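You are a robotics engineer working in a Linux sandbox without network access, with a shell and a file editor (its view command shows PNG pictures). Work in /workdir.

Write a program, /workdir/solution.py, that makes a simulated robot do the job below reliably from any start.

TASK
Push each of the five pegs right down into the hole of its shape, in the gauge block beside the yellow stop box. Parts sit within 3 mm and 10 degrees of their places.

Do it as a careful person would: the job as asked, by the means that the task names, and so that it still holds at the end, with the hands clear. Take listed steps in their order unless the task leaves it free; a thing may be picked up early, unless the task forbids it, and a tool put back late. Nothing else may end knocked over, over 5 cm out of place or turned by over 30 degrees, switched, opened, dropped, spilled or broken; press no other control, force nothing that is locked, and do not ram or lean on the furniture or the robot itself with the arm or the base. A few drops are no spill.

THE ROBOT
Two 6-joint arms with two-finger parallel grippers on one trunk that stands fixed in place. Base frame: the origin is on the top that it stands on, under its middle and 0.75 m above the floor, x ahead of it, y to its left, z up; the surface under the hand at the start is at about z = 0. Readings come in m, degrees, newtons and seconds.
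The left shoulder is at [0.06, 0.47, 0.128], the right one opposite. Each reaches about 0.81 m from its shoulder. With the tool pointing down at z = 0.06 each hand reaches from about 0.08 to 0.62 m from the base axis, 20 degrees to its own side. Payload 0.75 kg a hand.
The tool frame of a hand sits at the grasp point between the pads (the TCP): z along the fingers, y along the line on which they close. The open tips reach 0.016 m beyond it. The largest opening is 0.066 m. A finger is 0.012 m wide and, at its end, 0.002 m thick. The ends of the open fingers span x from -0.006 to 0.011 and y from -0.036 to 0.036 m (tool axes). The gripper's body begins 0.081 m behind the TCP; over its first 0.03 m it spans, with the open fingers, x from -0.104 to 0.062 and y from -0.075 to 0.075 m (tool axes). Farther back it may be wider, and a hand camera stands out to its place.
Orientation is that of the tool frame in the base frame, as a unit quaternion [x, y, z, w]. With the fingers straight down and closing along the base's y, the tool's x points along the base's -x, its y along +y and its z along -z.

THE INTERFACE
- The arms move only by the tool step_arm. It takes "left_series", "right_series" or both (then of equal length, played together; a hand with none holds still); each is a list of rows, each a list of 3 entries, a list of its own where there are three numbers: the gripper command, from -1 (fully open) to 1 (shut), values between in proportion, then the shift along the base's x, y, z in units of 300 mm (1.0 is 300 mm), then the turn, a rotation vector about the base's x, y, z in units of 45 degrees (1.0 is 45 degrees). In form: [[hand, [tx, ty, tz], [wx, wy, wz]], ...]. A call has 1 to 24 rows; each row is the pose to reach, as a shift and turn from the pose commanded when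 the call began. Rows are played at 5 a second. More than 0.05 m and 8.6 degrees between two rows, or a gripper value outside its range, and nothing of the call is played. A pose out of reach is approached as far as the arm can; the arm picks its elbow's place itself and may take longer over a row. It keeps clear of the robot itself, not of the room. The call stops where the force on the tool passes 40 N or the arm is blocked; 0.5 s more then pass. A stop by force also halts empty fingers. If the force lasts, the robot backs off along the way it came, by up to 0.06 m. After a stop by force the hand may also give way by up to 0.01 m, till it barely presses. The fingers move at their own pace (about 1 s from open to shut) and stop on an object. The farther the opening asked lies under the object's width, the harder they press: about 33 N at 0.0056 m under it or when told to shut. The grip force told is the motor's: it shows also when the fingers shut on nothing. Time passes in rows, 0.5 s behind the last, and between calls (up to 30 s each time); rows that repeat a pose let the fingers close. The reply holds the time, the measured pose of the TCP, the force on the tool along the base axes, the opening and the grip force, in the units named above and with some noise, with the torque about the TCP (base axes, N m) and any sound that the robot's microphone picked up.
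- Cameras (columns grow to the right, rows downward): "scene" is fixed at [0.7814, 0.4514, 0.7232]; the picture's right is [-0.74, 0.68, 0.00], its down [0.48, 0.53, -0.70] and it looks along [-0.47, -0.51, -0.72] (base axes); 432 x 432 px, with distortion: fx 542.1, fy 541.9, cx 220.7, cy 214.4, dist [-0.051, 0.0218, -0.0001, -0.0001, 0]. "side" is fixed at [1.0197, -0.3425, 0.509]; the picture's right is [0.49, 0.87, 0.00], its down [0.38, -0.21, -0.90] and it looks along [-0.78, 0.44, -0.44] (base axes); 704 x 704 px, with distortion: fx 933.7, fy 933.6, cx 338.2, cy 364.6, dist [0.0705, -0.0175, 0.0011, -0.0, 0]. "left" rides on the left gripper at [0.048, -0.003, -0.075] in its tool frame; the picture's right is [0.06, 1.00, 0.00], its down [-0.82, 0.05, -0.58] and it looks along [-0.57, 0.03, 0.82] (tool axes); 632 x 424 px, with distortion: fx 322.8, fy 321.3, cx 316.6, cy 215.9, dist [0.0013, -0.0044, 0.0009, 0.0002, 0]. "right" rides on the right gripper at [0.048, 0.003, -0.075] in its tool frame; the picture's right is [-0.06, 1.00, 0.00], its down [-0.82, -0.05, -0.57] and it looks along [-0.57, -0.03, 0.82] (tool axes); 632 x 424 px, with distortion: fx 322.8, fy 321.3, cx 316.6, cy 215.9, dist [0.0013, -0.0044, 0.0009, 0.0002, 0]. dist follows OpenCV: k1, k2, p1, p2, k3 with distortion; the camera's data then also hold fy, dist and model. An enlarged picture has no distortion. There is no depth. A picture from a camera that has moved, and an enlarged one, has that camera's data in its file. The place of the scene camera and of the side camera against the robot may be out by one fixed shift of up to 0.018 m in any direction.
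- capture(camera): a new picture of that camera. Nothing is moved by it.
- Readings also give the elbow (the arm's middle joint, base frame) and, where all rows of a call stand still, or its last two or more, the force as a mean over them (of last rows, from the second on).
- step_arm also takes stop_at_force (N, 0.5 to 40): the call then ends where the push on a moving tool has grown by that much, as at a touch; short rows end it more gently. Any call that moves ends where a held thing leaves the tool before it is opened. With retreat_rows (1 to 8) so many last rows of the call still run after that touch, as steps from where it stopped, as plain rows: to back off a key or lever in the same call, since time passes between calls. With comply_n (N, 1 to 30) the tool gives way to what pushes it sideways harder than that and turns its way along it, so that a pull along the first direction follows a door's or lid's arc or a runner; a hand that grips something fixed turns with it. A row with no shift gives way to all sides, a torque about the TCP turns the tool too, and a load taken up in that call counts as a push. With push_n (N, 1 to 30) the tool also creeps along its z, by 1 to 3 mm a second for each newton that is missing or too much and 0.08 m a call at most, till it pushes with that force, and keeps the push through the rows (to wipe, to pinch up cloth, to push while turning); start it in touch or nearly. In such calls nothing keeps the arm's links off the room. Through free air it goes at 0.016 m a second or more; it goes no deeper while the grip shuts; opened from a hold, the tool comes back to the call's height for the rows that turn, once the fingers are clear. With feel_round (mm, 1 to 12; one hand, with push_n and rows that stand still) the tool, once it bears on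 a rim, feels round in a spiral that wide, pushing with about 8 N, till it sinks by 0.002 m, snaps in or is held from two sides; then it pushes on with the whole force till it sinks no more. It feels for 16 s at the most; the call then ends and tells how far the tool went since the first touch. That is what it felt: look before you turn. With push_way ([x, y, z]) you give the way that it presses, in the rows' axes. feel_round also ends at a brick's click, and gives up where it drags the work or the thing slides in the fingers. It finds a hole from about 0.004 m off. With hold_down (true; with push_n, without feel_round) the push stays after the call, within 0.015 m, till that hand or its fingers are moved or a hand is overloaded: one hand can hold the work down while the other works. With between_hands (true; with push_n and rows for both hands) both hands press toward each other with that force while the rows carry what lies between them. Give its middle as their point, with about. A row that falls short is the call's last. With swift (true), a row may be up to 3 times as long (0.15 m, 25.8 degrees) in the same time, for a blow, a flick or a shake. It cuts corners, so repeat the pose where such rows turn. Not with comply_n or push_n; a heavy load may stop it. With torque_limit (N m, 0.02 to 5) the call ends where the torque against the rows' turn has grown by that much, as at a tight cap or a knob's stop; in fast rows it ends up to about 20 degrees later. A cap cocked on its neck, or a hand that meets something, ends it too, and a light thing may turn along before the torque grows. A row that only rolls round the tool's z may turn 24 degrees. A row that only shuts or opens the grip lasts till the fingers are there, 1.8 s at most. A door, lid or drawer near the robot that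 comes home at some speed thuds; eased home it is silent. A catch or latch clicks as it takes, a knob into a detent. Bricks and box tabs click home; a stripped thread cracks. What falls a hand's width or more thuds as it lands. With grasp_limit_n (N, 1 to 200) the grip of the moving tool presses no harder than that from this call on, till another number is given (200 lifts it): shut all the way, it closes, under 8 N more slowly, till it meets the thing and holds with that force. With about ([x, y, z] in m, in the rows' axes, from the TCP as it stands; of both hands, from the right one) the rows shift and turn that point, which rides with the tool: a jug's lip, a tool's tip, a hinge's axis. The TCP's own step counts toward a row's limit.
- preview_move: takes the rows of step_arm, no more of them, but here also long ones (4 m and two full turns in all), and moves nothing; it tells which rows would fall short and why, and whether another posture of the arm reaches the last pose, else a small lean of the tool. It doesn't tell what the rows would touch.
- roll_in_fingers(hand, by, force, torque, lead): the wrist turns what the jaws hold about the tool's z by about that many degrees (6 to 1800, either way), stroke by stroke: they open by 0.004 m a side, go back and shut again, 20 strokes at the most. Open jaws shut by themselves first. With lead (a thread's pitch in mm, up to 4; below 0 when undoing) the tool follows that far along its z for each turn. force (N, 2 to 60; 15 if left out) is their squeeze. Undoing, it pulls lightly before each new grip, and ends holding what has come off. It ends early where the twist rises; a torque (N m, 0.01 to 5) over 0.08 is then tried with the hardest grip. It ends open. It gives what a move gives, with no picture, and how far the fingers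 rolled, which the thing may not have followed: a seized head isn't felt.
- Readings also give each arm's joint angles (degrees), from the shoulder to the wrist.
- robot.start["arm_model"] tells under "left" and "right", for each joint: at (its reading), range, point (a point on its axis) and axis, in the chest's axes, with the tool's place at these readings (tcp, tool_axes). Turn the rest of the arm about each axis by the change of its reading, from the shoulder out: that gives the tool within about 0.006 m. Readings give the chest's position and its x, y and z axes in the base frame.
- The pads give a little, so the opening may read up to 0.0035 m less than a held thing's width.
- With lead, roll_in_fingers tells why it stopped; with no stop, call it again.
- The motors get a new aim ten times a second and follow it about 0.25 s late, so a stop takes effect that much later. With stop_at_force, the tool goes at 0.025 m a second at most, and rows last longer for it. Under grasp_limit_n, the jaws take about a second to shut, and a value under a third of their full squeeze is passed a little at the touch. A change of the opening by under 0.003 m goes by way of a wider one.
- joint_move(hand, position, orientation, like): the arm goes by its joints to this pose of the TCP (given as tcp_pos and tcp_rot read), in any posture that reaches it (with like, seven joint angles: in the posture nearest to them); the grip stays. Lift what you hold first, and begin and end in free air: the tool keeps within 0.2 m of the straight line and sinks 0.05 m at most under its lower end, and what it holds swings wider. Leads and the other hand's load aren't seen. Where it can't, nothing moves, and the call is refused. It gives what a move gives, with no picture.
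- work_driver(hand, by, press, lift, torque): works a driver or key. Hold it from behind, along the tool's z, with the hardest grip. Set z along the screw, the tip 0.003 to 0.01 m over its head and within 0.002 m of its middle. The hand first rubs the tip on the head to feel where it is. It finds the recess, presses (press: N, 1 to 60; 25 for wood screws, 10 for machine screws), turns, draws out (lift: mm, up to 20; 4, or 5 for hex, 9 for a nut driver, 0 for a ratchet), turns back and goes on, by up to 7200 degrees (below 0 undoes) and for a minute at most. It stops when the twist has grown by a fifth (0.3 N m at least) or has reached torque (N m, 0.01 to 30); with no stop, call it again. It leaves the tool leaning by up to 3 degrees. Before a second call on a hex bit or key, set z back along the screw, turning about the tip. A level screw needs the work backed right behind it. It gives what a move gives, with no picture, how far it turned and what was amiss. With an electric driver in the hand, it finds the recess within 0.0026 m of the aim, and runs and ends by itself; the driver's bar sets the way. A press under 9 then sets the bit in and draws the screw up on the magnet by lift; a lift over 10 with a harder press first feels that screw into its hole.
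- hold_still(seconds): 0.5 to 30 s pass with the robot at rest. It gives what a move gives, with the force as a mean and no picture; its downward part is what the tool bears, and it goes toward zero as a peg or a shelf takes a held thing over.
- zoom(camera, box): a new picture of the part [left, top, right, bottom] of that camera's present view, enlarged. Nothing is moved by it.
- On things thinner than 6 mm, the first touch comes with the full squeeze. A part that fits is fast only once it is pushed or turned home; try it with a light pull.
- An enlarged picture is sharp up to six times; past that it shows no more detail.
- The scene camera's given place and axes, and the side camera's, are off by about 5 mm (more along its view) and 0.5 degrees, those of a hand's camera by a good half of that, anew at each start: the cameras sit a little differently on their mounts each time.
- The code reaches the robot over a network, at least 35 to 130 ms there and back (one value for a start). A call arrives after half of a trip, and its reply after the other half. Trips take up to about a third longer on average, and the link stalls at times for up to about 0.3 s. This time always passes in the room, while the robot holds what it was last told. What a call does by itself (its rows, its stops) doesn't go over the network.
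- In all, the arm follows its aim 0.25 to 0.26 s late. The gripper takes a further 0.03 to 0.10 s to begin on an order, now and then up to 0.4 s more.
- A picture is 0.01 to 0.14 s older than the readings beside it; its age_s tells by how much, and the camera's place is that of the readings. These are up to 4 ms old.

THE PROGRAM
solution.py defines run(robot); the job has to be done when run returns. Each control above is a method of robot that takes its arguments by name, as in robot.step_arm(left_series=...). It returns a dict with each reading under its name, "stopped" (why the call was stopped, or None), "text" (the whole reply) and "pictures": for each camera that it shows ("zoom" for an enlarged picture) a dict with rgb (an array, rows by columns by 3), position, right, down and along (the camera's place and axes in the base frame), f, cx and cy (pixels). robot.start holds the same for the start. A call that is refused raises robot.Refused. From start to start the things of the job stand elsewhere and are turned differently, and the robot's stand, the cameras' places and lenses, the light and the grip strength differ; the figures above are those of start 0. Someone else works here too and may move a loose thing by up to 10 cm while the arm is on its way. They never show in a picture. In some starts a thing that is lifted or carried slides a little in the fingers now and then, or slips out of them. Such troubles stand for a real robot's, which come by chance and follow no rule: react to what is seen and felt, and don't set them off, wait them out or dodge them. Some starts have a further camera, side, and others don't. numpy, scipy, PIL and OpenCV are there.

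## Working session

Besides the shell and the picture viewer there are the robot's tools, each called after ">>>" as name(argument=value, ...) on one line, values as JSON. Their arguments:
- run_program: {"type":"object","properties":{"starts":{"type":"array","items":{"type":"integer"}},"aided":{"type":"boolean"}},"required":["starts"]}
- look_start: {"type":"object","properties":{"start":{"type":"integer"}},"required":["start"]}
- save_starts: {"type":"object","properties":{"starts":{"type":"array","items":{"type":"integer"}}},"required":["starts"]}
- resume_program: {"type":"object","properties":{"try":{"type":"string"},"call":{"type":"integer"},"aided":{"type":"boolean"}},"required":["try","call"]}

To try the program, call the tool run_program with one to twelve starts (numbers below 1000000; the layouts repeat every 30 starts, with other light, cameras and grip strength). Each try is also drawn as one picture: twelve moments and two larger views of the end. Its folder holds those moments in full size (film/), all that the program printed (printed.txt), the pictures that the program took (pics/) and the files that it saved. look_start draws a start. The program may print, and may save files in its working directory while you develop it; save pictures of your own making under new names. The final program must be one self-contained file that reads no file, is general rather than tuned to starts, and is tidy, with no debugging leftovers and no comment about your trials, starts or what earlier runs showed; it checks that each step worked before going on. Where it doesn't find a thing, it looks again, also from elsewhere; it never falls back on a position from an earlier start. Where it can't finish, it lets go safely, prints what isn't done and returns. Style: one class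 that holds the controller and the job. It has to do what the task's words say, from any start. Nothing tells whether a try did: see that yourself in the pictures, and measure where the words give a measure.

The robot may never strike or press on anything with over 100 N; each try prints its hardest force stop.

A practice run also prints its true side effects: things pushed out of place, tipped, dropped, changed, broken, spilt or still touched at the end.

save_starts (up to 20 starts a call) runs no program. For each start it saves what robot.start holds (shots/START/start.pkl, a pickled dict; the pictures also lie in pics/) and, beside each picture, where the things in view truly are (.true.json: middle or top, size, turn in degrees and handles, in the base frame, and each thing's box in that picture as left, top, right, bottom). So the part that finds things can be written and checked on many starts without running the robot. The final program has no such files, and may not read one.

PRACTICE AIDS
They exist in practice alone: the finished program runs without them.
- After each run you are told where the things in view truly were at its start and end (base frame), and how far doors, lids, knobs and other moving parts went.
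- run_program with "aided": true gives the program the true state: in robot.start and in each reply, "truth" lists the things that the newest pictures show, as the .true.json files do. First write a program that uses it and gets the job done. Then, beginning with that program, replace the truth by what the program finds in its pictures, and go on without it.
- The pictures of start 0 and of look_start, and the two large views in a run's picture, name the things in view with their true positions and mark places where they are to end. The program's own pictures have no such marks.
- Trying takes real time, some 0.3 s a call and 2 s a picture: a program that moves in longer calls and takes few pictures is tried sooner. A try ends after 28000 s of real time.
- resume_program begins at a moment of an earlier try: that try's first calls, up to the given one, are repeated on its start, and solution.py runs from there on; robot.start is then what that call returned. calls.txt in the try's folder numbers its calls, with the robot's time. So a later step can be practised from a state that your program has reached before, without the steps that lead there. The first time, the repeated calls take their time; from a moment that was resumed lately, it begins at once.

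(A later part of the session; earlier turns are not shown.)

>>> run_program(starts=[2026,2068,2090,2127,2143,2182,2204,2241,2255,2289,2334,2342])

```text
start 2026: the program ran to its end; ended at 735 s after 430 calls; force stops 0; side effects: none; picture: runs/019_start2026/film.png
truly, at the start (base frame, m): gauge block middle [0.596, 0.091, 0.044], turned 164.0 degrees; triangular peg middle [0.219, -0.098, 0.028], turned 67.0 degrees; square peg middle [0.224, 0.031, 0.028], turned 93.0 degrees; hexagonal peg middle [0.229, -0.195, 0.028], turned -18.0 degrees; half-round peg middle [0.244, -0.012, 0.028], turned -34.0 degrees; flat peg middle [0.28, -0.05, 0.032], turned -90.0 degrees; yellow box stop release knob middle [0.423, 0.304, 0.124], turned to -0.0 degrees (shut 0.0, open 40.0); yellow box stop button middle [0.423, 0.304, 0.112], slid to -0.0 (shut 0.0, open 0.005); hex key middle [0.245, 0.19, 0.003], turned -86.0 degrees; yellow stop box middle [0.423, 0.311, 0.073], turned -86.0 degrees; peg rack middle [0.28, -0.05, 0.007], turned -90.0 degrees; green practice cube middle [0.243, 0.297, 0.018], turned -88.0 degrees; black practice cube middle [0.281, 0.335, 0.018], turned -89.0 degrees; blue practice cube middle [0.243, 0.335, 0.018], turned -90.0 degrees; cube tray middle [0.262, 0.335, 0.008], turned -90.0 degrees; yellow practice cube middle [0.281, 0.373, 0.018], turned -91.0 degrees
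truly, at the end (base frame, m): gauge block middle [0.596, 0.091, 0.044], turned 164.0 degrees; triangular peg middle [0.684, 0.068, 0.066], turned -157.0 degrees; square peg middle [0.639, 0.078, 0.066], turned 109.0 degrees; hexagonal peg middle [0.596, 0.091, 0.066], turned 63.0 degrees; half-round peg middle [0.554, 0.103, 0.066], turned -127.0 degrees; flat peg middle [0.512, 0.116, 0.066], turned -72.0 degrees; thumb screw middle [0.275, 0.484, 0.015], turned -90.0 degrees; thumb screw middle [0.275, 0.52, 0.015], turned -90.0 degrees; thumb screw middle [0.275, 0.448, 0.015], turned -90.0 degrees; yellow practice cube middle [0.281, 0.373, 0.018], turned -91.0 degrees; red practice cube middle [0.243, 0.373, 0.018], turned -92.0 degrees; yellow box stop release knob middle [0.423, 0.304, 0.124], turned to -0.0 degrees (shut 0.0, open 40.0); yellow box stop button middle [0.423, 0.304, 0.112], slid to -0.0 (shut 0.0, open 0.005); black practice cube middle [0.281, 0.335, 0.018], turned -89.0 degrees; blue practice cube middle [0.243, 0.335, 0.018], turned -90.0 degrees; cube tray middle [0.262, 0.335, 0.008], turned -90.0 degrees
truly, parts that move: yellow box stop release knob turns from 0 (shut) to 40 (open) degrees: -0 at the start, -0 to -0 on the way, -0 at the end; yellow box stop button slides from 0 (shut) to 5 (open) mm: -0 at the start, -0 to -0 on the way, -0 at the end; laptop lid turns from 0 (shut) to 113 (open) degrees: 113.1 at the start, 113.1 to 113.1 on the way, 113.1 at the end; laptop enter key slides from 0 (shut) to 1 (open) mm: -0 at the start, -0 to -0 on the way, -0 at the end; turntable power switch turns from 0 (shut) to 60 (open) degrees: 0 at the start, 0 to 0 on the way, 0 at the end; turntable disc turns from 0 (shut) to 360 (open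) degrees: 0 at the start, 0 to 0 on the way, 0 at the end; turntable mode switch turns from 0 (shut) to 60 (open) degrees: 0 at the start, 0 to 0 on the way, 0 at the end; turntable speed switch turns from 0 (shut) to 60 (open) degrees: 0 at the start, 0 to 0 on the way, 0 at the end
Trouble: the square peg may have been moved
All five pegs are right down.

start 2068: the program ran to its end; ended at 728 s after 382 calls; force stops 0; side effects: none; picture: runs/019_start2068/film.png
truly, at the start (base frame, m): gauge block middle [0.565, 0.131, 0.044], turned -91.0 degrees; triangular peg middle [0.342, -0.128, 0.006], turned 67.0 degrees; square peg middle [0.293, 0.107, 0.028], turned 117.0 degrees; hexagonal peg middle [0.252, -0.195, 0.028], turned -180.0 degrees; half-round peg middle [0.221, -0.06, 0.028], turned 28.0 degrees; flat peg middle [0.289, -0.054, 0.032], turned -93.0 degrees; peg rack middle [0.288, -0.054, 0.007], turned -93.0 degrees; yellow box stop release knob middle [0.443, 0.339, 0.124], turned to -0.0 degrees (shut 0.0, open 40.0); hex key middle [0.245, 0.19, 0.003], turned -86.0 degrees; green practice cube middle [0.243, 0.297, 0.018], turned -88.0 degrees; yellow stop box middle [0.443, 0.346, 0.073], turned -89.0 degrees; black practice cube middle [0.281, 0.335, 0.018], turned -89.0 degrees; blue practice cube middle [0.243, 0.335, 0.018], turned -90.0 degrees; cube tray middle [0.262, 0.335, 0.008], turned -90.0 degrees; yellow practice cube middle [0.281, 0.373, 0.018], turned -91.0 degrees; red practice cube middle [0.243, 0.373, 0.018], turned -92.0 degrees
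truly, at the end (base frame, m): gauge block middle [0.565, 0.131, 0.044], turned -91.0 degrees; triangular peg middle [0.566, 0.215, 0.066], turned 69.0 degrees; square peg middle [0.566, 0.175, 0.066], turned 124.0 degrees; hexagonal peg middle [0.565, 0.131, 0.066], turned -131.0 degrees; half-round peg middle [0.564, 0.087, 0.066], turned -21.0 degrees; flat peg middle [0.564, 0.043, 0.066], turned -146.0 degrees; thumb screw middle [0.275, 0.484, 0.015], turned -90.0 degrees; thumb screw middle [0.275, 0.52, 0.015], turned -90.0 degrees; thumb screw middle [0.275, 0.448, 0.015], turned -90.0 degrees; yellow box stop release knob middle [0.443, 0.339, 0.124], turned to -0.0 degrees (shut 0.0, open 40.0); yellow practice cube middle [0.281, 0.373, 0.018], turned -91.0 degrees; red practice cube middle [0.243, 0.373, 0.018], turned -92.0 degrees; black practice cube middle [0.281, 0.335, 0.018], turned -89.0 degrees; blue practice cube middle [0.243, 0.335, 0.018], turned -90.0 degrees; yellow stop box middle [0.443, 0.346, 0.073], turned -89.0 degrees; cube tray middle [0.262, 0.335, 0.008], turned -90.0 degrees
truly, parts that move: yellow box stop release knob turns from 0 (shut) to 40 (open) degrees: -0 at the start, -0 to -0 on the way, -0 at the end; turntable power switch turns from 0 (shut) to 60 (open) degrees: 0 at the start, 0 to 0 on the way, 0 at the end; laptop lid turns from 0 (shut) to 113 (open) degrees: 113.1 at the start, 113.1 to 113.1 on the way, 113.1 at the end; turntable disc turns from 0 (shut) to 360 (open) degrees: 0 at the start, 0 to 0 on the way, 0 at the end; turntable mode switch turns from 0 (shut) to 60 (open) degrees: 0 at the start, 0 to 0 on the way, 0 at the end; turntable speed switch turns from 0 (shut) to 60 (open) degrees: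 0 at the start, 0 to 0 on the way, 0 at the end; laptop enter key slides from 0 (shut) to 1 (open) mm: -0 at the start, -0 to -0 on the way, -0 at the end
All five pegs are right down.

start 2090: the program ran to its end; ended at 700 s after 425 calls; force stops 0; side effects: none; picture: runs/019_start2090/film.png
truly, at the start (base frame, m): gauge block middle [0.608, 0.097, 0.044], turned -35.0 degrees; triangular peg middle [0.207, -0.059, 0.028], turned -22.0 degrees; square peg middle [0.271, 0.044, 0.032], turned -91.0 degrees; hexagonal peg middle [0.325, -0.13, 0.028], turned 105.0 degrees; half-round peg middle [0.332, -0.012, 0.028], turned -148.0 degrees; flat peg middle [0.27, -0.056, 0.032], turned -91.0 degrees; yellow box stop release knob middle [0.454, 0.325, 0.124], turned to -0.0 degrees (shut 0.0, open 40.0); yellow box stop button middle [0.454, 0.325, 0.112], slid to -0.0 (shut 0.0, open 0.005); hex key middle [0.245, 0.19, 0.003], turned -86.0 degrees; green practice cube middle [0.243, 0.297, 0.018], turned -88.0 degrees; yellow stop box middle [0.454, 0.332, 0.073], turned -91.0 degrees; black practice cube middle [0.281, 0.335, 0.018], turned -89.0 degrees; blue practice cube middle [0.243, 0.335, 0.018], turned -90.0 degrees; peg rack middle [0.27, -0.056, 0.007], turned -91.0 degrees; cube tray middle [0.262, 0.335, 0.008], turned -90.0 degrees; yellow practice cube middle [0.281, 0.373, 0.018], turned -91.0 degrees
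truly, at the end (base frame, m): gauge block middle [0.608, 0.097, 0.044], turned -35.0 degrees; triangular peg middle [0.532, 0.148, 0.066], turned 5.0 degrees; square peg middle [0.572, 0.123, 0.066], turned 0.0 degrees; hexagonal peg middle [0.608, 0.097, 0.066], turned 105.0 degrees; half-round peg middle [0.644, 0.072, 0.066], turned 36.0 degrees; flat peg middle [0.68, 0.047, 0.066], turned -90.0 degrees; thumb screw middle [0.275, 0.484, 0.015], turned -90.0 degrees; thumb screw middle [0.275, 0.52, 0.015], turned -90.0 degrees; thumb screw middle [0.275, 0.448, 0.015], turned -90.0 degrees; yellow practice cube middle [0.281, 0.373, 0.018], turned -91.0 degrees; red practice cube middle [0.243, 0.373, 0.018], turned -92.0 degrees; yellow box stop release knob middle [0.454, 0.325, 0.124], turned to -0.0 degrees (shut 0.0, open 40.0); yellow box stop button middle [0.454, 0.325, 0.112], slid to -0.0 (shut 0.0, open 0.005); black practice cube middle [0.281, 0.335, 0.018], turned -89.0 degrees; blue practice cube middle [0.243, 0.335, 0.018], turned -90.0 degrees; cube tray middle [0.262, 0.335, 0.008], turned -90.0 degrees
truly, parts that move: yellow box stop release knob turns from 0 (shut) to 40 (open) degrees: -0 at the start, -0 to -0 on the way, -0 at the end; yellow box stop button slides from 0 (shut) to 5 (open) mm: -0 at the start, -0 to -0 on the way, -0 at the end; mouse wheel turns from 0 (shut) to 360 (open) degrees: -0 at the start, -0 to -0 on the way, -0 at the end; laptop lid turns from 0 (shut) to 113 (open) degrees: 113.1 at the start, 113.1 to 113.1 on the way, 113.1 at the end; laptop power key slides from 0 (shut) to 1 (open) mm: -0 at the start, -0 to -0 on the way, -0 at the end; turntable disc turns from 0 (shut) to 360 (open) degrees: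 0 at the start, 0 to 0 on the way, 0 at the end; laptop enter key slides from 0 (shut) to 1 (open) mm: -0 at the start, -0 to -0 on the way, -0 at the end
All five pegs are right down.

start 2127: the program ran to its end; ended at 526 s after 315 calls; force stops 0; side effects: none; picture: runs/019_start2127/film.png
truly, at the start (base frame, m): gauge block middle [0.488, 0.119, 0.044], turned 45.0 degrees; triangular peg middle [0.209, -0.202, 0.028], turned -2.0 degrees; square peg middle [0.25, -0.001, 0.028], turned 32.0 degrees; hexagonal peg middle [0.253, -0.206, 0.028], turned -85.0 degrees; half-round peg middle [0.232, 0.05, 0.028], turned 117.0 degrees; flat peg middle [0.313, -0.109, 0.032], turned -88.0 degrees; peg rack middle [0.313, -0.109, 0.007], turned -88.0 degrees; hex key middle [0.245, 0.19, 0.003], turned -86.0 degrees; green practice cube middle [0.243, 0.297, 0.018], turned -88.0 degrees; yellow stop box middle [0.451, 0.338, 0.073], turned -89.0 degrees; black practice cube middle [0.281, 0.335, 0.018], turned -89.0 degrees; blue practice cube middle [0.243, 0.335, 0.018], turned -90.0 degrees; cube tray middle [0.262, 0.335, 0.008], turned -90.0 degrees; yellow practice cube middle [0.281, 0.373, 0.018], turned -91.0 degrees; red practice cube middle [0.243, 0.373, 0.018], turned -92.0 degrees; thumb screw middle [0.275, 0.448, 0.015], turned -90.0 degrees
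truly, at the end (base frame, m): gauge block middle [0.488, 0.119, 0.044], turned 45.0 degrees; triangular peg middle [0.422, 0.059, 0.066], turned -35.0 degrees; square peg middle [0.457, 0.088, 0.066], turned 80.0 degrees; hexagonal peg middle [0.488, 0.119, 0.066], turned -175.0 degrees; half-round peg middle [0.519, 0.15, 0.066], turned 116.0 degrees; flat peg middle [0.551, 0.181, 0.066], turned -10.0 degrees; thumb screw middle [0.275, 0.484, 0.015], turned -90.0 degrees; thumb screw middle [0.275, 0.448, 0.015], turned -90.0 degrees; yellow practice cube middle [0.281, 0.373, 0.018], turned -91.0 degrees; red practice cube middle [0.243, 0.373, 0.018], turned -92.0 degrees; yellow box stop release knob middle [0.452, 0.331, 0.124], turned to -0.0 degrees (shut 0.0, open 40.0); black practice cube middle [0.281, 0.335, 0.018], turned -89.0 degrees; blue practice cube middle [0.243, 0.335, 0.018], turned -90.0 degrees; cube tray middle [0.262, 0.335, 0.008], turned -90.0 degrees; yellow stop box middle [0.451, 0.338, 0.073], turned -89.0 degrees; green practice cube middle [0.243, 0.297, 0.018], turned -88.0 degrees
truly, parts that move: laptop lid turns from 0 (shut) to 113 (open) degrees: 113.1 at the start, 113.1 to 113.1 on the way, 113.1 at the end; yellow box stop release knob turns from 0 (shut) to 40 (open) degrees: -0 at the start, -0 to -0 on the way, -0 at the end; yellow box stop button slides from 0 (shut) to 5 (open) mm: -0 at the start, -0 to -0 on the way, -0 at the end; turntable disc turns from 0 (shut) to 360 (open) degrees: 0 at the start, 0 to 0 on the way, 0 at the end; laptop power key slides from 0 (shut) to 1 (open) mm: -0 at the start, -0 to -0 on the way, -0 at the end; laptop enter key slides from 0 (shut) to 1 (open) mm: -0 at the start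, -0 to -0 on the way, -0 at the end
All five pegs are right down.

start 2143: the program ran to its end; ended at 511 s after 312 calls; force stops 0; side effects: none; picture: runs/019_start2143/film.png
truly, at the start (base frame, m): gauge block middle [0.519, 0.128, 0.044], turned -66.0 degrees; triangular peg middle [0.224, -0.146, 0.028], turned -5.0 degrees; square peg middle [0.223, 0.075, 0.028], turned -63.0 degrees; hexagonal peg middle [0.317, -0.2, 0.028], turned 144.0 degrees; half-round peg middle [0.228, 0.009, 0.028], turned 5.0 degrees; flat peg middle [0.28, -0.05, 0.032], turned -90.0 degrees; yellow box stop release knob middle [0.437, 0.315, 0.124], turned to -0.0 degrees (shut 0.0, open 40.0); peg rack middle [0.28, -0.05, 0.007], turned -90.0 degrees; yellow box stop button middle [0.437, 0.315, 0.112], slid to -0.0 (shut 0.0, open 0.005); yellow stop box middle [0.437, 0.322, 0.073], turned -87.0 degrees; green practice cube middle [0.243, 0.297, 0.018], turned -88.0 degrees; hex key middle [0.245, 0.19, 0.003], turned -86.0 degrees; black practice cube middle [0.281, 0.335, 0.018], turned -89.0 degrees; blue practice cube middle [0.243, 0.335, 0.018], turned -90.0 degrees; cube tray middle [0.262, 0.335, 0.008], turned -90.0 degrees; yellow practice cube middle [0.281, 0.373, 0.018], turned -91.0 degrees
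truly, at the end (base frame, m): gauge block middle [0.519, 0.127, 0.044], turned -66.0 degrees; triangular peg middle [0.48, 0.21, 0.066], turned -26.0 degrees; square peg middle [0.502, 0.168, 0.066], turned -32.0 degrees; hexagonal peg middle [0.52, 0.128, 0.066], turned -166.0 degrees; half-round peg middle [0.537, 0.087, 0.066], turned 2.0 degrees; flat peg middle [0.555, 0.047, 0.066], turned -121.0 degrees; thumb screw middle [0.275, 0.484, 0.015], turned -90.0 degrees; thumb screw middle [0.275, 0.52, 0.015], turned -90.0 degrees; thumb screw middle [0.275, 0.448, 0.015], turned -90.0 degrees; yellow practice cube middle [0.281, 0.373, 0.018], turned -91.0 degrees; red practice cube middle [0.243, 0.373, 0.018], turned -92.0 degrees; yellow box stop release knob middle [0.437, 0.315, 0.124], turned to -0.0 degrees (shut 0.0, open 40.0); yellow box stop button middle [0.437, 0.315, 0.112], slid to -0.0 (shut 0.0, open 0.005); black practice cube middle [0.281, 0.335, 0.018], turned -89.0 degrees; blue practice cube middle [0.243, 0.335, 0.018], turned -90.0 degrees; cube tray middle [0.262, 0.335, 0.008], turned -90.0 degrees
truly, parts that move: yellow box stop release knob turns from 0 (shut) to 40 (open) degrees: -0 at the start, -0 to -0 on the way, -0 at the end; yellow box stop button slides from 0 (shut) to 5 (open) mm: -0 at the start, -0 to -0 on the way, -0 at the end; turntable power switch turns from 0 (shut) to 60 (open) degrees: 0 at the start, 0 to 0 on the way, 0 at the end; laptop lid turns from 0 (shut) to 113 (open) degrees: 113.1 at the start, 113.1 to 113.1 on the way, 113.1 at the end; turntable disc turns from 0 (shut) to 360 (open) degrees: 0 at the start, 0 to 0 on the way, 0 at the end; turntable mode switch turns from 0 (shut) to 60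 (open) degrees: 0 at the start, 0 to 0 on the way, 0 at the end; turntable speed switch turns from 0 (shut) to 60 (open) degrees: 0 at the start, 0 to 0 on the way, 0 at the end; laptop enter key slides from 0 (shut) to 1 (open) mm: -0 at the start, -0 to -0 on the way, -0 at the end
All five pegs are right down.

start 2182: the program ran to its end; ended at 667 s after 393 calls; force stops 0; side effects: none; picture: runs/019_start2182/film.png
truly, at the start (base frame, m): gauge block middle [0.535, 0.097, 0.044], turned 73.0 degrees; triangular peg middle [0.338, -0.083, 0.028], turned -94.0 degrees; square peg middle [0.28, 0.05, 0.032], turned -90.0 degrees; hexagonal peg middle [0.227, -0.205, 0.028], turned -174.0 degrees; half-round peg middle [0.233, 0.022, 0.028], turned -95.0 degrees; flat peg middle [0.28, -0.05, 0.032], turned -90.0 degrees; peg rack middle [0.28, -0.05, 0.007], turned -90.0 degrees; yellow box stop release knob middle [0.456, 0.351, 0.124], turned to -0.0 degrees (shut 0.0, open 40.0); hex key middle [0.245, 0.19, 0.003], turned -86.0 degrees; green practice cube middle [0.243, 0.297, 0.018], turned -88.0 degrees; black practice cube middle [0.281, 0.335, 0.018], turned -89.0 degrees; yellow stop box middle [0.456, 0.358, 0.073], turned -88.0 degrees; cube tray middle [0.262, 0.335, 0.008], turned -90.0 degrees; yellow practice cube middle [0.281, 0.373, 0.018], turned -91.0 degrees; red practice cube middle [0.243, 0.373, 0.018], turned -92.0 degrees; thumb screw middle [0.275, 0.448, 0.015], turned -90.0 degrees
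truly, at the end (base frame, m): gauge block middle [0.535, 0.097, 0.044], turned 73.0 degrees; triangular peg middle [0.511, 0.016, 0.066], turned -128.0 degrees; square peg middle [0.522, 0.055, 0.066], turned -162.0 degrees; hexagonal peg middle [0.535, 0.097, 0.066], turned -149.0 degrees; half-round peg middle [0.549, 0.139, 0.066], turned 143.0 degrees; flat peg middle [0.562, 0.181, 0.066], turned 17.0 degrees; thumb screw middle [0.275, 0.52, 0.015], turned -90.0 degrees; thumb screw middle [0.275, 0.484, 0.015], turned -90.0 degrees; thumb screw middle [0.275, 0.448, 0.015], turned -90.0 degrees; yellow box stop release knob middle [0.456, 0.351, 0.124], turned to -0.0 degrees (shut 0.0, open 40.0); yellow practice cube middle [0.281, 0.373, 0.018], turned -91.0 degrees; red practice cube middle [0.243, 0.373, 0.018], turned -92.0 degrees; black practice cube middle [0.281, 0.335, 0.018], turned -89.0 degrees; blue practice cube middle [0.243, 0.335, 0.018], turned -90.0 degrees; yellow stop box middle [0.456, 0.358, 0.073], turned -88.0 degrees; cube tray middle [0.262, 0.335, 0.008], turned -90.0 degrees
truly, parts that move: yellow box stop release knob turns from 0 (shut) to 40 (open) degrees: -0 at the start, -0 to -0 on the way, -0 at the end; turntable power switch turns from 0 (shut) to 60 (open) degrees: 0 at the start, 0 to 0 on the way, 0 at the end; laptop lid turns from 0 (shut) to 113 (open) degrees: 113.1 at the start, 113.1 to 113.1 on the way, 113.1 at the end; turntable disc turns from 0 (shut) to 360 (open) degrees: 0 at the start, 0 to 0 on the way, 0 at the end; turntable mode switch turns from 0 (shut) to 60 (open) degrees: 0 at the start, 0 to 0 on the way, 0 at the end; turntable speed switch turns from 0 (shut) to 60 (open) degrees: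 0 at the start, 0 to 0 on the way, 0 at the end; laptop enter key slides from 0 (shut) to 1 (open) mm: -0 at the start, -0 to -0 on the way, -0 at the end
Trouble: the square peg slipped out of the fingers
Trouble: the hexagonal peg slipped out of the fingers
All five pegs are right down.

start 2204: the program ran to its end; ended at 557 s after 339 calls; force stops 0; side effects: none; picture: runs/019_start2204/film.png
truly, at the start (base frame, m): gauge block middle [0.592, 0.106, 0.044], turned 79.0 degrees; triangular peg middle [0.21, -0.151, 0.028], turned 62.0 degrees; square peg middle [0.255, 0.091, 0.028], turned 30.0 degrees; hexagonal peg middle [0.227, -0.202, 0.028], turned 53.0 degrees; half-round peg middle [0.298, 0.02, 0.032], turned -87.0 degrees; flat peg middle [0.301, -0.03, 0.032], turned -87.0 degrees; hex key middle [0.245, 0.19, 0.003], turned -86.0 degrees; yellow box stop release knob middle [0.449, 0.358, 0.124], turned to -0.0 degrees (shut 0.0, open 40.0); peg rack middle [0.301, -0.03, 0.007], turned -87.0 degrees; yellow box stop button middle [0.449, 0.358, 0.112], slid to -0.0 (shut 0.0, open 0.005); green practice cube middle [0.243, 0.297, 0.018], turned -88.0 degrees; black practice cube middle [0.281, 0.335, 0.018], turned -89.0 degrees; blue practice cube middle [0.243, 0.335, 0.018], turned -90.0 degrees; yellow stop box middle [0.449, 0.365, 0.073], turned -91.0 degrees; cube tray middle [0.262, 0.335, 0.008], turned -90.0 degrees; yellow practice cube middle [0.281, 0.373, 0.018], turned -91.0 degrees
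truly, at the end (base frame, m): gauge block middle [0.592, 0.106, 0.044], turned 79.0 degrees; triangular peg middle [0.576, 0.016, 0.066], turned 119.0 degrees; square peg middle [0.583, 0.063, 0.066], turned 113.0 degrees; hexagonal peg middle [0.592, 0.106, 0.066], turned 98.0 degrees; half-round peg middle [0.6, 0.149, 0.066], turned 149.0 degrees; flat peg middle [0.609, 0.192, 0.066], turned 24.0 degrees; thumb screw middle [0.275, 0.484, 0.015], turned -90.0 degrees; thumb screw middle [0.275, 0.52, 0.015], turned -90.0 degrees; thumb screw middle [0.275, 0.448, 0.015], turned -90.0 degrees; yellow box stop release knob middle [0.449, 0.358, 0.124], turned to -0.0 degrees (shut 0.0, open 40.0); yellow box stop button middle [0.449, 0.358, 0.112], slid to -0.0 (shut 0.0, open 0.005); yellow practice cube middle [0.281, 0.373, 0.018], turned -91.0 degrees; red practice cube middle [0.243, 0.373, 0.018], turned -92.0 degrees; black practice cube middle [0.281, 0.335, 0.018], turned -89.0 degrees; blue practice cube middle [0.243, 0.335, 0.018], turned -90.0 degrees; yellow stop box middle [0.449, 0.365, 0.073], turned -91.0 degrees
truly, parts that move: yellow box stop release knob turns from 0 (shut) to 40 (open) degrees: -0 at the start, -0 to -0 on the way, -0 at the end; yellow box stop button slides from 0 (shut) to 5 (open) mm: -0 at the start, -0 to -0 on the way, -0 at the end; laptop lid turns from 0 (shut) to 113 (open) degrees: 113.1 at the start, 113.1 to 113.1 on the way, 113.1 at the end; laptop enter key slides from 0 (shut) to 1 (open) mm: -0 at the start, -0 to -0 on the way, -0 at the end; mouse wheel turns from 0 (shut) to 360 (open) degrees: -0 at the start, -0 to -0 on the way, -0 at the end
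All five pegs are right down.

start 2241: the program ran to its end; ended at 597 s after 350 calls; force stops 0; side effects: none; picture: runs/019_start2241/film.png
truly, at the start (base frame, m): gauge block middle [0.537, 0.08, 0.044], turned -80.0 degrees; triangular peg middle [0.336, -0.149, 0.028], turned -120.0 degrees; square peg middle [0.327, 0.015, 0.028], turned -141.0 degrees; hexagonal peg middle [0.214, -0.202, 0.028], turned -144.0 degrees; half-round peg middle [0.226, -0.138, 0.028], turned 153.0 degrees; flat peg middle [0.28, -0.05, 0.032], turned -90.0 degrees; hex key middle [0.245, 0.19, 0.003], turned -86.0 degrees; yellow box stop release knob middle [0.457, 0.354, 0.124], turned to -0.0 degrees (shut 0.0, open 40.0); yellow box stop button middle [0.457, 0.354, 0.112], slid to -0.0 (shut 0.0, open 0.005); peg rack middle [0.28, -0.05, 0.007], turned -90.0 degrees; green practice cube middle [0.243, 0.297, 0.018], turned -88.0 degrees; black practice cube middle [0.281, 0.335, 0.018], turned -89.0 degrees; yellow stop box middle [0.457, 0.361, 0.073], turned -89.0 degrees; blue practice cube middle [0.243, 0.335, 0.018], turned -90.0 degrees; cube tray middle [0.262, 0.335, 0.008], turned -90.0 degrees; yellow practice cube middle [0.281, 0.373, 0.018], turned -91.0 degrees
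truly, at the end (base frame, m): gauge block middle [0.537, 0.08, 0.044], turned -80.0 degrees; triangular peg middle [0.518, 0.17, 0.066], turned -39.0 degrees; square peg middle [0.529, 0.123, 0.066], turned -134.0 degrees; hexagonal peg middle [0.537, 0.08, 0.066], turned -119.0 degrees; half-round peg middle [0.545, 0.037, 0.066], turned -10.0 degrees; flat peg middle [0.553, -0.006, 0.066], turned -134.0 degrees; thumb screw middle [0.275, 0.484, 0.015], turned -90.0 degrees; thumb screw middle [0.275, 0.52, 0.015], turned -90.0 degrees; thumb screw middle [0.275, 0.448, 0.015], turned -90.0 degrees; yellow box stop release knob middle [0.457, 0.354, 0.124], turned to -0.0 degrees (shut 0.0, open 40.0); yellow practice cube middle [0.281, 0.373, 0.018], turned -91.0 degrees; yellow box stop button middle [0.457, 0.354, 0.112], slid to -0.0 (shut 0.0, open 0.005); red practice cube middle [0.243, 0.373, 0.018], turned -92.0 degrees; black practice cube middle [0.281, 0.335, 0.018], turned -89.0 degrees; blue practice cube middle [0.243, 0.335, 0.018], turned -90.0 degrees; yellow stop box middle [0.457, 0.361, 0.073], turned -89.0 degrees
truly, parts that move: yellow box stop release knob turns from 0 (shut) to 40 (open) degrees: -0 at the start, -0 to -0 on the way, -0 at the end; yellow box stop button slides from 0 (shut) to 5 (open) mm: -0 at the start, -0 to -0 on the way, -0 at the end; laptop lid turns from 0 (shut) to 113 (open) degrees: 113.1 at the start, 113.1 to 113.1 on the way, 113.1 at the end; laptop enter key slides from 0 (shut) to 1 (open) mm: -0 at the start, -0 to -0 on the way, -0 at the end; mouse wheel turns from 0 (shut) to 360 (open) degrees: -0 at the start, -0 to -0 on the way, -0 at the end; turntable power switch turns from 0 (shut)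 to 60 (open) degrees: 0 at the start, 0 to 0 on the way, 0 at the end; turntable disc turns from 0 (shut) to 360 (open) degrees: 0 at the start, 0 to 0 on the way, 0 at the end; turntable mode switch turns from 0 (shut) to 60 (open) degrees: 0 at the start, 0 to 0 on the way, 0 at the end
All five pegs are right down.

start 2255: the program ran to its end; ended at 479 s after 279 calls; force stops 0; side effects: none; picture: runs/019_start2255/film.png
truly, at the start (base frame, m): gauge block middle [0.491, 0.124, 0.044], turned 172.0 degrees; triangular peg middle [0.244, -0.114, 0.032], turned -89.0 degrees; square peg middle [0.253, 0.099, 0.028], turned -5.0 degrees; hexagonal peg middle [0.176, -0.177, 0.028], turned 168.0 degrees; half-round peg middle [0.185, 0.028, 0.028], turned 19.0 degrees; flat peg middle [0.244, -0.068, 0.032], turned -89.0 degrees; yellow box stop release knob middle [0.397, 0.323, 0.124], turned to -0.0 degrees (shut 0.0, open 40.0); yellow stop box middle [0.397, 0.33, 0.073], turned -93.0 degrees; peg rack middle [0.244, -0.068, 0.007], turned -89.0 degrees; yellow practice cube middle [0.231, 0.373, 0.018], turned -91.0 degrees; black practice cube middle [0.231, 0.335, 0.018], turned -89.0 degrees; red practice cube middle [0.193, 0.373, 0.018], turned -92.0 degrees; cube tray middle [0.212, 0.335, 0.008], turned -90.0 degrees; blue practice cube middle [0.193, 0.335, 0.018], turned -90.0 degrees; thumb screw middle [0.225, 0.448, 0.015], turned -90.0 degrees; green practice cube middle [0.193, 0.297, 0.018], turned -88.0 degrees
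truly, at the end (base frame, m): gauge block middle [0.491, 0.124, 0.044], turned 172.0 degrees; triangular peg middle [0.575, 0.113, 0.066], turned -28.0 degrees; square peg middle [0.535, 0.117, 0.066], turned 27.0 degrees; hexagonal peg middle [0.491, 0.124, 0.066], turned -107.0 degrees; half-round peg middle [0.447, 0.129, 0.066], turned -118.0 degrees; flat peg middle [0.404, 0.135, 0.066], turned -63.0 degrees; yellow box stop release knob middle [0.397, 0.323, 0.124], turned to -0.0 degrees (shut 0.0, open 40.0); thumb screw middle [0.225, 0.484, 0.015], turned -90.0 degrees; thumb screw middle [0.225, 0.52, 0.015], turned -90.0 degrees; thumb screw middle [0.225, 0.448, 0.015], turned -90.0 degrees; yellow practice cube middle [0.231, 0.373, 0.018], turned -91.0 degrees; red practice cube middle [0.193, 0.373, 0.018], turned -92.0 degrees; yellow stop box middle [0.397, 0.33, 0.073], turned -93.0 degrees; black practice cube middle [0.231, 0.335, 0.018], turned -89.0 degrees; blue practice cube middle [0.193, 0.335, 0.018], turned -90.0 degrees; cube tray middle [0.212, 0.335, 0.008], turned -90.0 degrees
truly, parts that move: yellow box stop release knob turns from 0 (shut) to 40 (open) degrees: -0 at the start, -0 to -0 on the way, -0 at the end; laptop lid turns from 0 (shut) to 113 (open) degrees: 113.1 at the start, 113.1 to 113.1 on the way, 113.1 at the end; turntable disc turns from 0 (shut) to 360 (open) degrees: 0 at the start, 0 to 0 on the way, 0 at the end; laptop enter key slides from 0 (shut) to 1 (open) mm: -0 at the start, -0 to -0 on the way, -0 at the end; mouse wheel turns from 0 (shut) to 360 (open) degrees: -0 at the start, -0 to -0 on the way, -0 at the end; yellow box stop button slides from 0 (shut) to 5 (open) mm: -0 at the start, -0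 to -0 on the way, -0 at the end
All five pegs are right down.

start 2289: the program ran to its end; ended at 524 s after 326 calls; force stops 0; side effects: none; picture: runs/019_start2289/film.png
truly, at the start (base frame, m): gauge block middle [0.56, 0.088, 0.044], turned -149.0 degrees; triangular peg middle [0.224, -0.067, 0.028], turned -119.0 degrees; square peg middle [0.27, 0.106, 0.028], turned -66.0 degrees; hexagonal peg middle [0.28, -0.15, 0.032], turned -90.0 degrees; half-round peg middle [0.225, 0.018, 0.028], turned -174.0 degrees; flat peg middle [0.28, -0.05, 0.032], turned -90.0 degrees; yellow box stop release knob middle [0.405, 0.313, 0.124], turned to -0.0 degrees (shut 0.0, open 40.0); yellow box stop button middle [0.405, 0.313, 0.112], slid to -0.0 (shut 0.0, open 0.005); peg rack middle [0.28, -0.05, 0.007], turned -90.0 degrees; yellow stop box middle [0.405, 0.321, 0.073], turned -88.0 degrees; hex key middle [0.245, 0.19, 0.003], turned -86.0 degrees; green practice cube middle [0.243, 0.297, 0.018], turned -88.0 degrees; black practice cube middle [0.281, 0.335, 0.018], turned -89.0 degrees; blue practice cube middle [0.243, 0.335, 0.018], turned -90.0 degrees; cube tray middle [0.262, 0.335, 0.008], turned -90.0 degrees; yellow practice cube middle [0.281, 0.373, 0.018], turned -91.0 degrees
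truly, at the end (base frame, m): gauge block middle [0.56, 0.088, 0.044], turned -149.0 degrees; triangular peg middle [0.632, 0.132, 0.066], turned 11.0 degrees; square peg middle [0.597, 0.11, 0.066], turned -24.0 degrees; hexagonal peg middle [0.56, 0.088, 0.066], turned -70.0 degrees; half-round peg middle [0.522, 0.065, 0.066], turned -80.0 degrees; flat peg middle [0.484, 0.043, 0.066], turned -24.0 degrees; thumb screw middle [0.275, 0.484, 0.015], turned -90.0 degrees; thumb screw middle [0.275, 0.52, 0.015], turned -90.0 degrees; thumb screw middle [0.275, 0.448, 0.015], turned -90.0 degrees; yellow box stop release knob middle [0.405, 0.313, 0.124], turned to -0.0 degrees (shut 0.0, open 40.0); yellow box stop button middle [0.405, 0.313, 0.112], slid to -0.0 (shut 0.0, open 0.005); yellow practice cube middle [0.281, 0.373, 0.018], turned -91.0 degrees; red practice cube middle [0.243, 0.373, 0.018], turned -92.0 degrees; black practice cube middle [0.281, 0.335, 0.018], turned -89.0 degrees; blue practice cube middle [0.243, 0.335, 0.018], turned -90.0 degrees; yellow stop box middle [0.405, 0.321, 0.073], turned -88.0 degrees
truly, parts that move: yellow box stop release knob turns from 0 (shut) to 40 (open) degrees: -0 at the start, -0 to -0 on the way, -0 at the end; yellow box stop button slides from 0 (shut) to 5 (open) mm: -0 at the start, -0 to -0 on the way, -0 at the end; turntable power switch turns from 0 (shut) to 60 (open) degrees: 0 at the start, 0 to 0 on the way, 0 at the end; laptop lid turns from 0 (shut) to 113 (open) degrees: 113.1 at the start, 113.1 to 113.1 on the way, 113.1 at the end; turntable disc turns from 0 (shut) to 360 (open) degrees: 0 at the start, 0 to 0 on the way, 0 at the end; laptop power key slides from 0 (shut) to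 1 (open) mm: -0 at the start, -0 to -0 on the way, -0 at the end; turntable mode switch turns from 0 (shut) to 60 (open) degrees: 0 at the start, 0 to 0 on the way, 0 at the end; turntable speed switch turns from 0 (shut) to 60 (open) degrees: 0 at the start, 0 to 0 on the way, 0 at the end
Trouble: the triangular peg slipped out of the fingers
All five pegs are right down.

start 2334: the program ran to its end; ended at 488 s after 288 calls; force stops 0; side effects: none; picture: runs/019_start2334/film.png
truly, at the start (base frame, m): gauge block middle [0.591, 0.113, 0.044], turned 23.0 degrees; triangular peg middle [0.332, -0.13, 0.028], turned 8.0 degrees; square peg middle [0.316, -0.065, 0.028], turned -108.0 degrees; hexagonal peg middle [0.223, -0.198, 0.028], turned 150.0 degrees; half-round peg middle [0.241, 0.019, 0.032], turned -80.0 degrees; flat peg middle [0.25, -0.03, 0.032], turned -80.0 degrees; hex key middle [0.245, 0.19, 0.003], turned -86.0 degrees; yellow box stop release knob middle [0.455, 0.347, 0.124], turned to -0.0 degrees (shut 0.0, open 40.0); peg rack middle [0.25, -0.03, 0.007], turned -80.0 degrees; green practice cube middle [0.243, 0.297, 0.018], turned -88.0 degrees; black practice cube middle [0.281, 0.335, 0.018], turned -89.0 degrees; blue practice cube middle [0.243, 0.335, 0.018], turned -90.0 degrees; yellow stop box middle [0.455, 0.354, 0.073], turned -91.0 degrees; cube tray middle [0.262, 0.335, 0.008], turned -90.0 degrees; yellow practice cube middle [0.281, 0.373, 0.018], turned -91.0 degrees; red practice cube middle [0.243, 0.373, 0.018], turned -92.0 degrees
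truly, at the end (base frame, m): gauge block middle [0.591, 0.113, 0.044], turned 23.0 degrees; triangular peg middle [0.508, 0.075, 0.066], turned 63.0 degrees; square peg middle [0.55, 0.096, 0.066], turned -32.0 degrees; hexagonal peg middle [0.591, 0.113, 0.066], turned 164.0 degrees; half-round peg middle [0.632, 0.131, 0.066], turned 94.0 degrees; flat peg middle [0.672, 0.148, 0.066], turned -32.0 degrees; thumb screw middle [0.275, 0.484, 0.015], turned -90.0 degrees; thumb screw middle [0.275, 0.52, 0.015], turned -90.0 degrees; thumb screw middle [0.275, 0.448, 0.015], turned -90.0 degrees; yellow practice cube middle [0.281, 0.373, 0.018], turned -91.0 degrees; yellow box stop release knob middle [0.455, 0.347, 0.124], turned to -0.0 degrees (shut 0.0, open 40.0); red practice cube middle [0.243, 0.373, 0.018], turned -92.0 degrees; black practice cube middle [0.281, 0.335, 0.018], turned -89.0 degrees; blue practice cube middle [0.243, 0.335, 0.018], turned -90.0 degrees; cube tray middle [0.262, 0.335, 0.008], turned -90.0 degrees; yellow stop box middle [0.455, 0.354, 0.073], turned -91.0 degrees
truly, parts that move: yellow box stop release knob turns from 0 (shut) to 40 (open) degrees: -0 at the start, -0 to -0 on the way, -0 at the end; turntable power switch turns from 0 (shut) to 60 (open) degrees: 0 at the start, 0 to 0 on the way, 0 at the end; laptop lid turns from 0 (shut) to 113 (open) degrees: 113.1 at the start, 113.1 to 113.1 on the way, 113.1 at the end; turntable disc turns from 0 (shut) to 360 (open) degrees: 0 at the start, 0 to 0 on the way, 0 at the end; turntable mode switch turns from 0 (shut) to 60 (open) degrees: 0 at the start, 0 to 0 on the way, 0 at the end; laptop enter key slides from 0 (shut) to 1 (open) mm: -0 at the start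, -0 to -0 on the way, -0 at the end; mouse wheel turns from 0 (shut) to 360 (open) degrees: -0 at the start, -0 to -0 on the way, -0 at the end
All five pegs are right down.

start 2342: the program ran to its end; ended at 670 s after 388 calls; force stops 0; side effects: none; picture: runs/019_start2342/film.png
truly, at the start (base frame, m): gauge block middle [0.57, 0.088, 0.044], turned -88.0 degrees; triangular peg middle [0.227, -0.052, 0.028], turned -11.0 degrees; square peg middle [0.22, 0.088, 0.028], turned -9.0 degrees; hexagonal peg middle [0.224, -0.17, 0.028], turned -68.0 degrees; half-round peg middle [0.229, 0.014, 0.028], turned 38.0 degrees; flat peg middle [0.28, -0.05, 0.032], turned -90.0 degrees; yellow box stop release knob middle [0.463, 0.319, 0.124], turned to -0.0 degrees (shut 0.0, open 40.0); hex key middle [0.245, 0.19, 0.003], turned -86.0 degrees; green practice cube middle [0.243, 0.297, 0.018], turned -88.0 degrees; peg rack middle [0.28, -0.05, 0.007], turned -90.0 degrees; yellow stop box middle [0.463, 0.326, 0.073], turned -89.0 degrees; black practice cube middle [0.281, 0.335, 0.018], turned -89.0 degrees; blue practice cube middle [0.243, 0.335, 0.018], turned -90.0 degrees; cube tray middle [0.262, 0.335, 0.008], turned -90.0 degrees; yellow practice cube middle [0.281, 0.373, 0.018], turned -91.0 degrees; red practice cube middle [0.243, 0.373, 0.018], turned -92.0 degrees
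truly, at the end (base frame, m): gauge block middle [0.571, 0.088, 0.044], turned -88.0 degrees; triangular peg middle [0.564, 0.179, 0.066], turned -48.0 degrees; square peg middle [0.569, 0.132, 0.066], turned 37.0 degrees; hexagonal peg middle [0.571, 0.088, 0.066], turned -9.0 degrees; half-round peg middle [0.572, 0.044, 0.066], turned -19.0 degrees; flat peg middle [0.574, 0.001, 0.066], turned -141.0 degrees; thumb screw middle [0.275, 0.484, 0.015], turned -90.0 degrees; thumb screw middle [0.275, 0.52, 0.015], turned -90.0 degrees; thumb screw middle [0.275, 0.448, 0.015], turned -90.0 degrees; yellow practice cube middle [0.281, 0.373, 0.018], turned -91.0 degrees; red practice cube middle [0.243, 0.373, 0.018], turned -92.0 degrees; black practice cube middle [0.281, 0.335, 0.018], turned -89.0 degrees; blue practice cube middle [0.243, 0.335, 0.018], turned -90.0 degrees; yellow box stop release knob middle [0.463, 0.319, 0.124], turned to -0.0 degrees (shut 0.0, open 40.0); cube tray middle [0.262, 0.335, 0.008], turned -90.0 degrees; green practice cube middle [0.243, 0.297, 0.018], turned -88.0 degrees
truly, parts that move: yellow box stop release knob turns from 0 (shut) to 40 (open) degrees: -0 at the start, -0 to -0 on the way, -0 at the end; yellow box stop button slides from 0 (shut) to 5 (open) mm: -0 at the start, -0 to -0 on the way, -0 at the end; laptop lid turns from 0 (shut) to 113 (open) degrees: 113.1 at the start, 113.1 to 113.1 on the way, 113.1 at the end; turntable disc turns from 0 (shut) to 360 (open) degrees: 0 at the start, 0 to 0 on the way, 0 at the end; mouse wheel turns from 0 (shut) to 360 (open) degrees: -0 at the start, -0 to -0 on the way, -0 at the end; laptop enter key slides from 0 (shut) to 1 (open) mm: -0 at the start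, -0 to -0 on the way, -0 at the end
All five pegs are right down.
```

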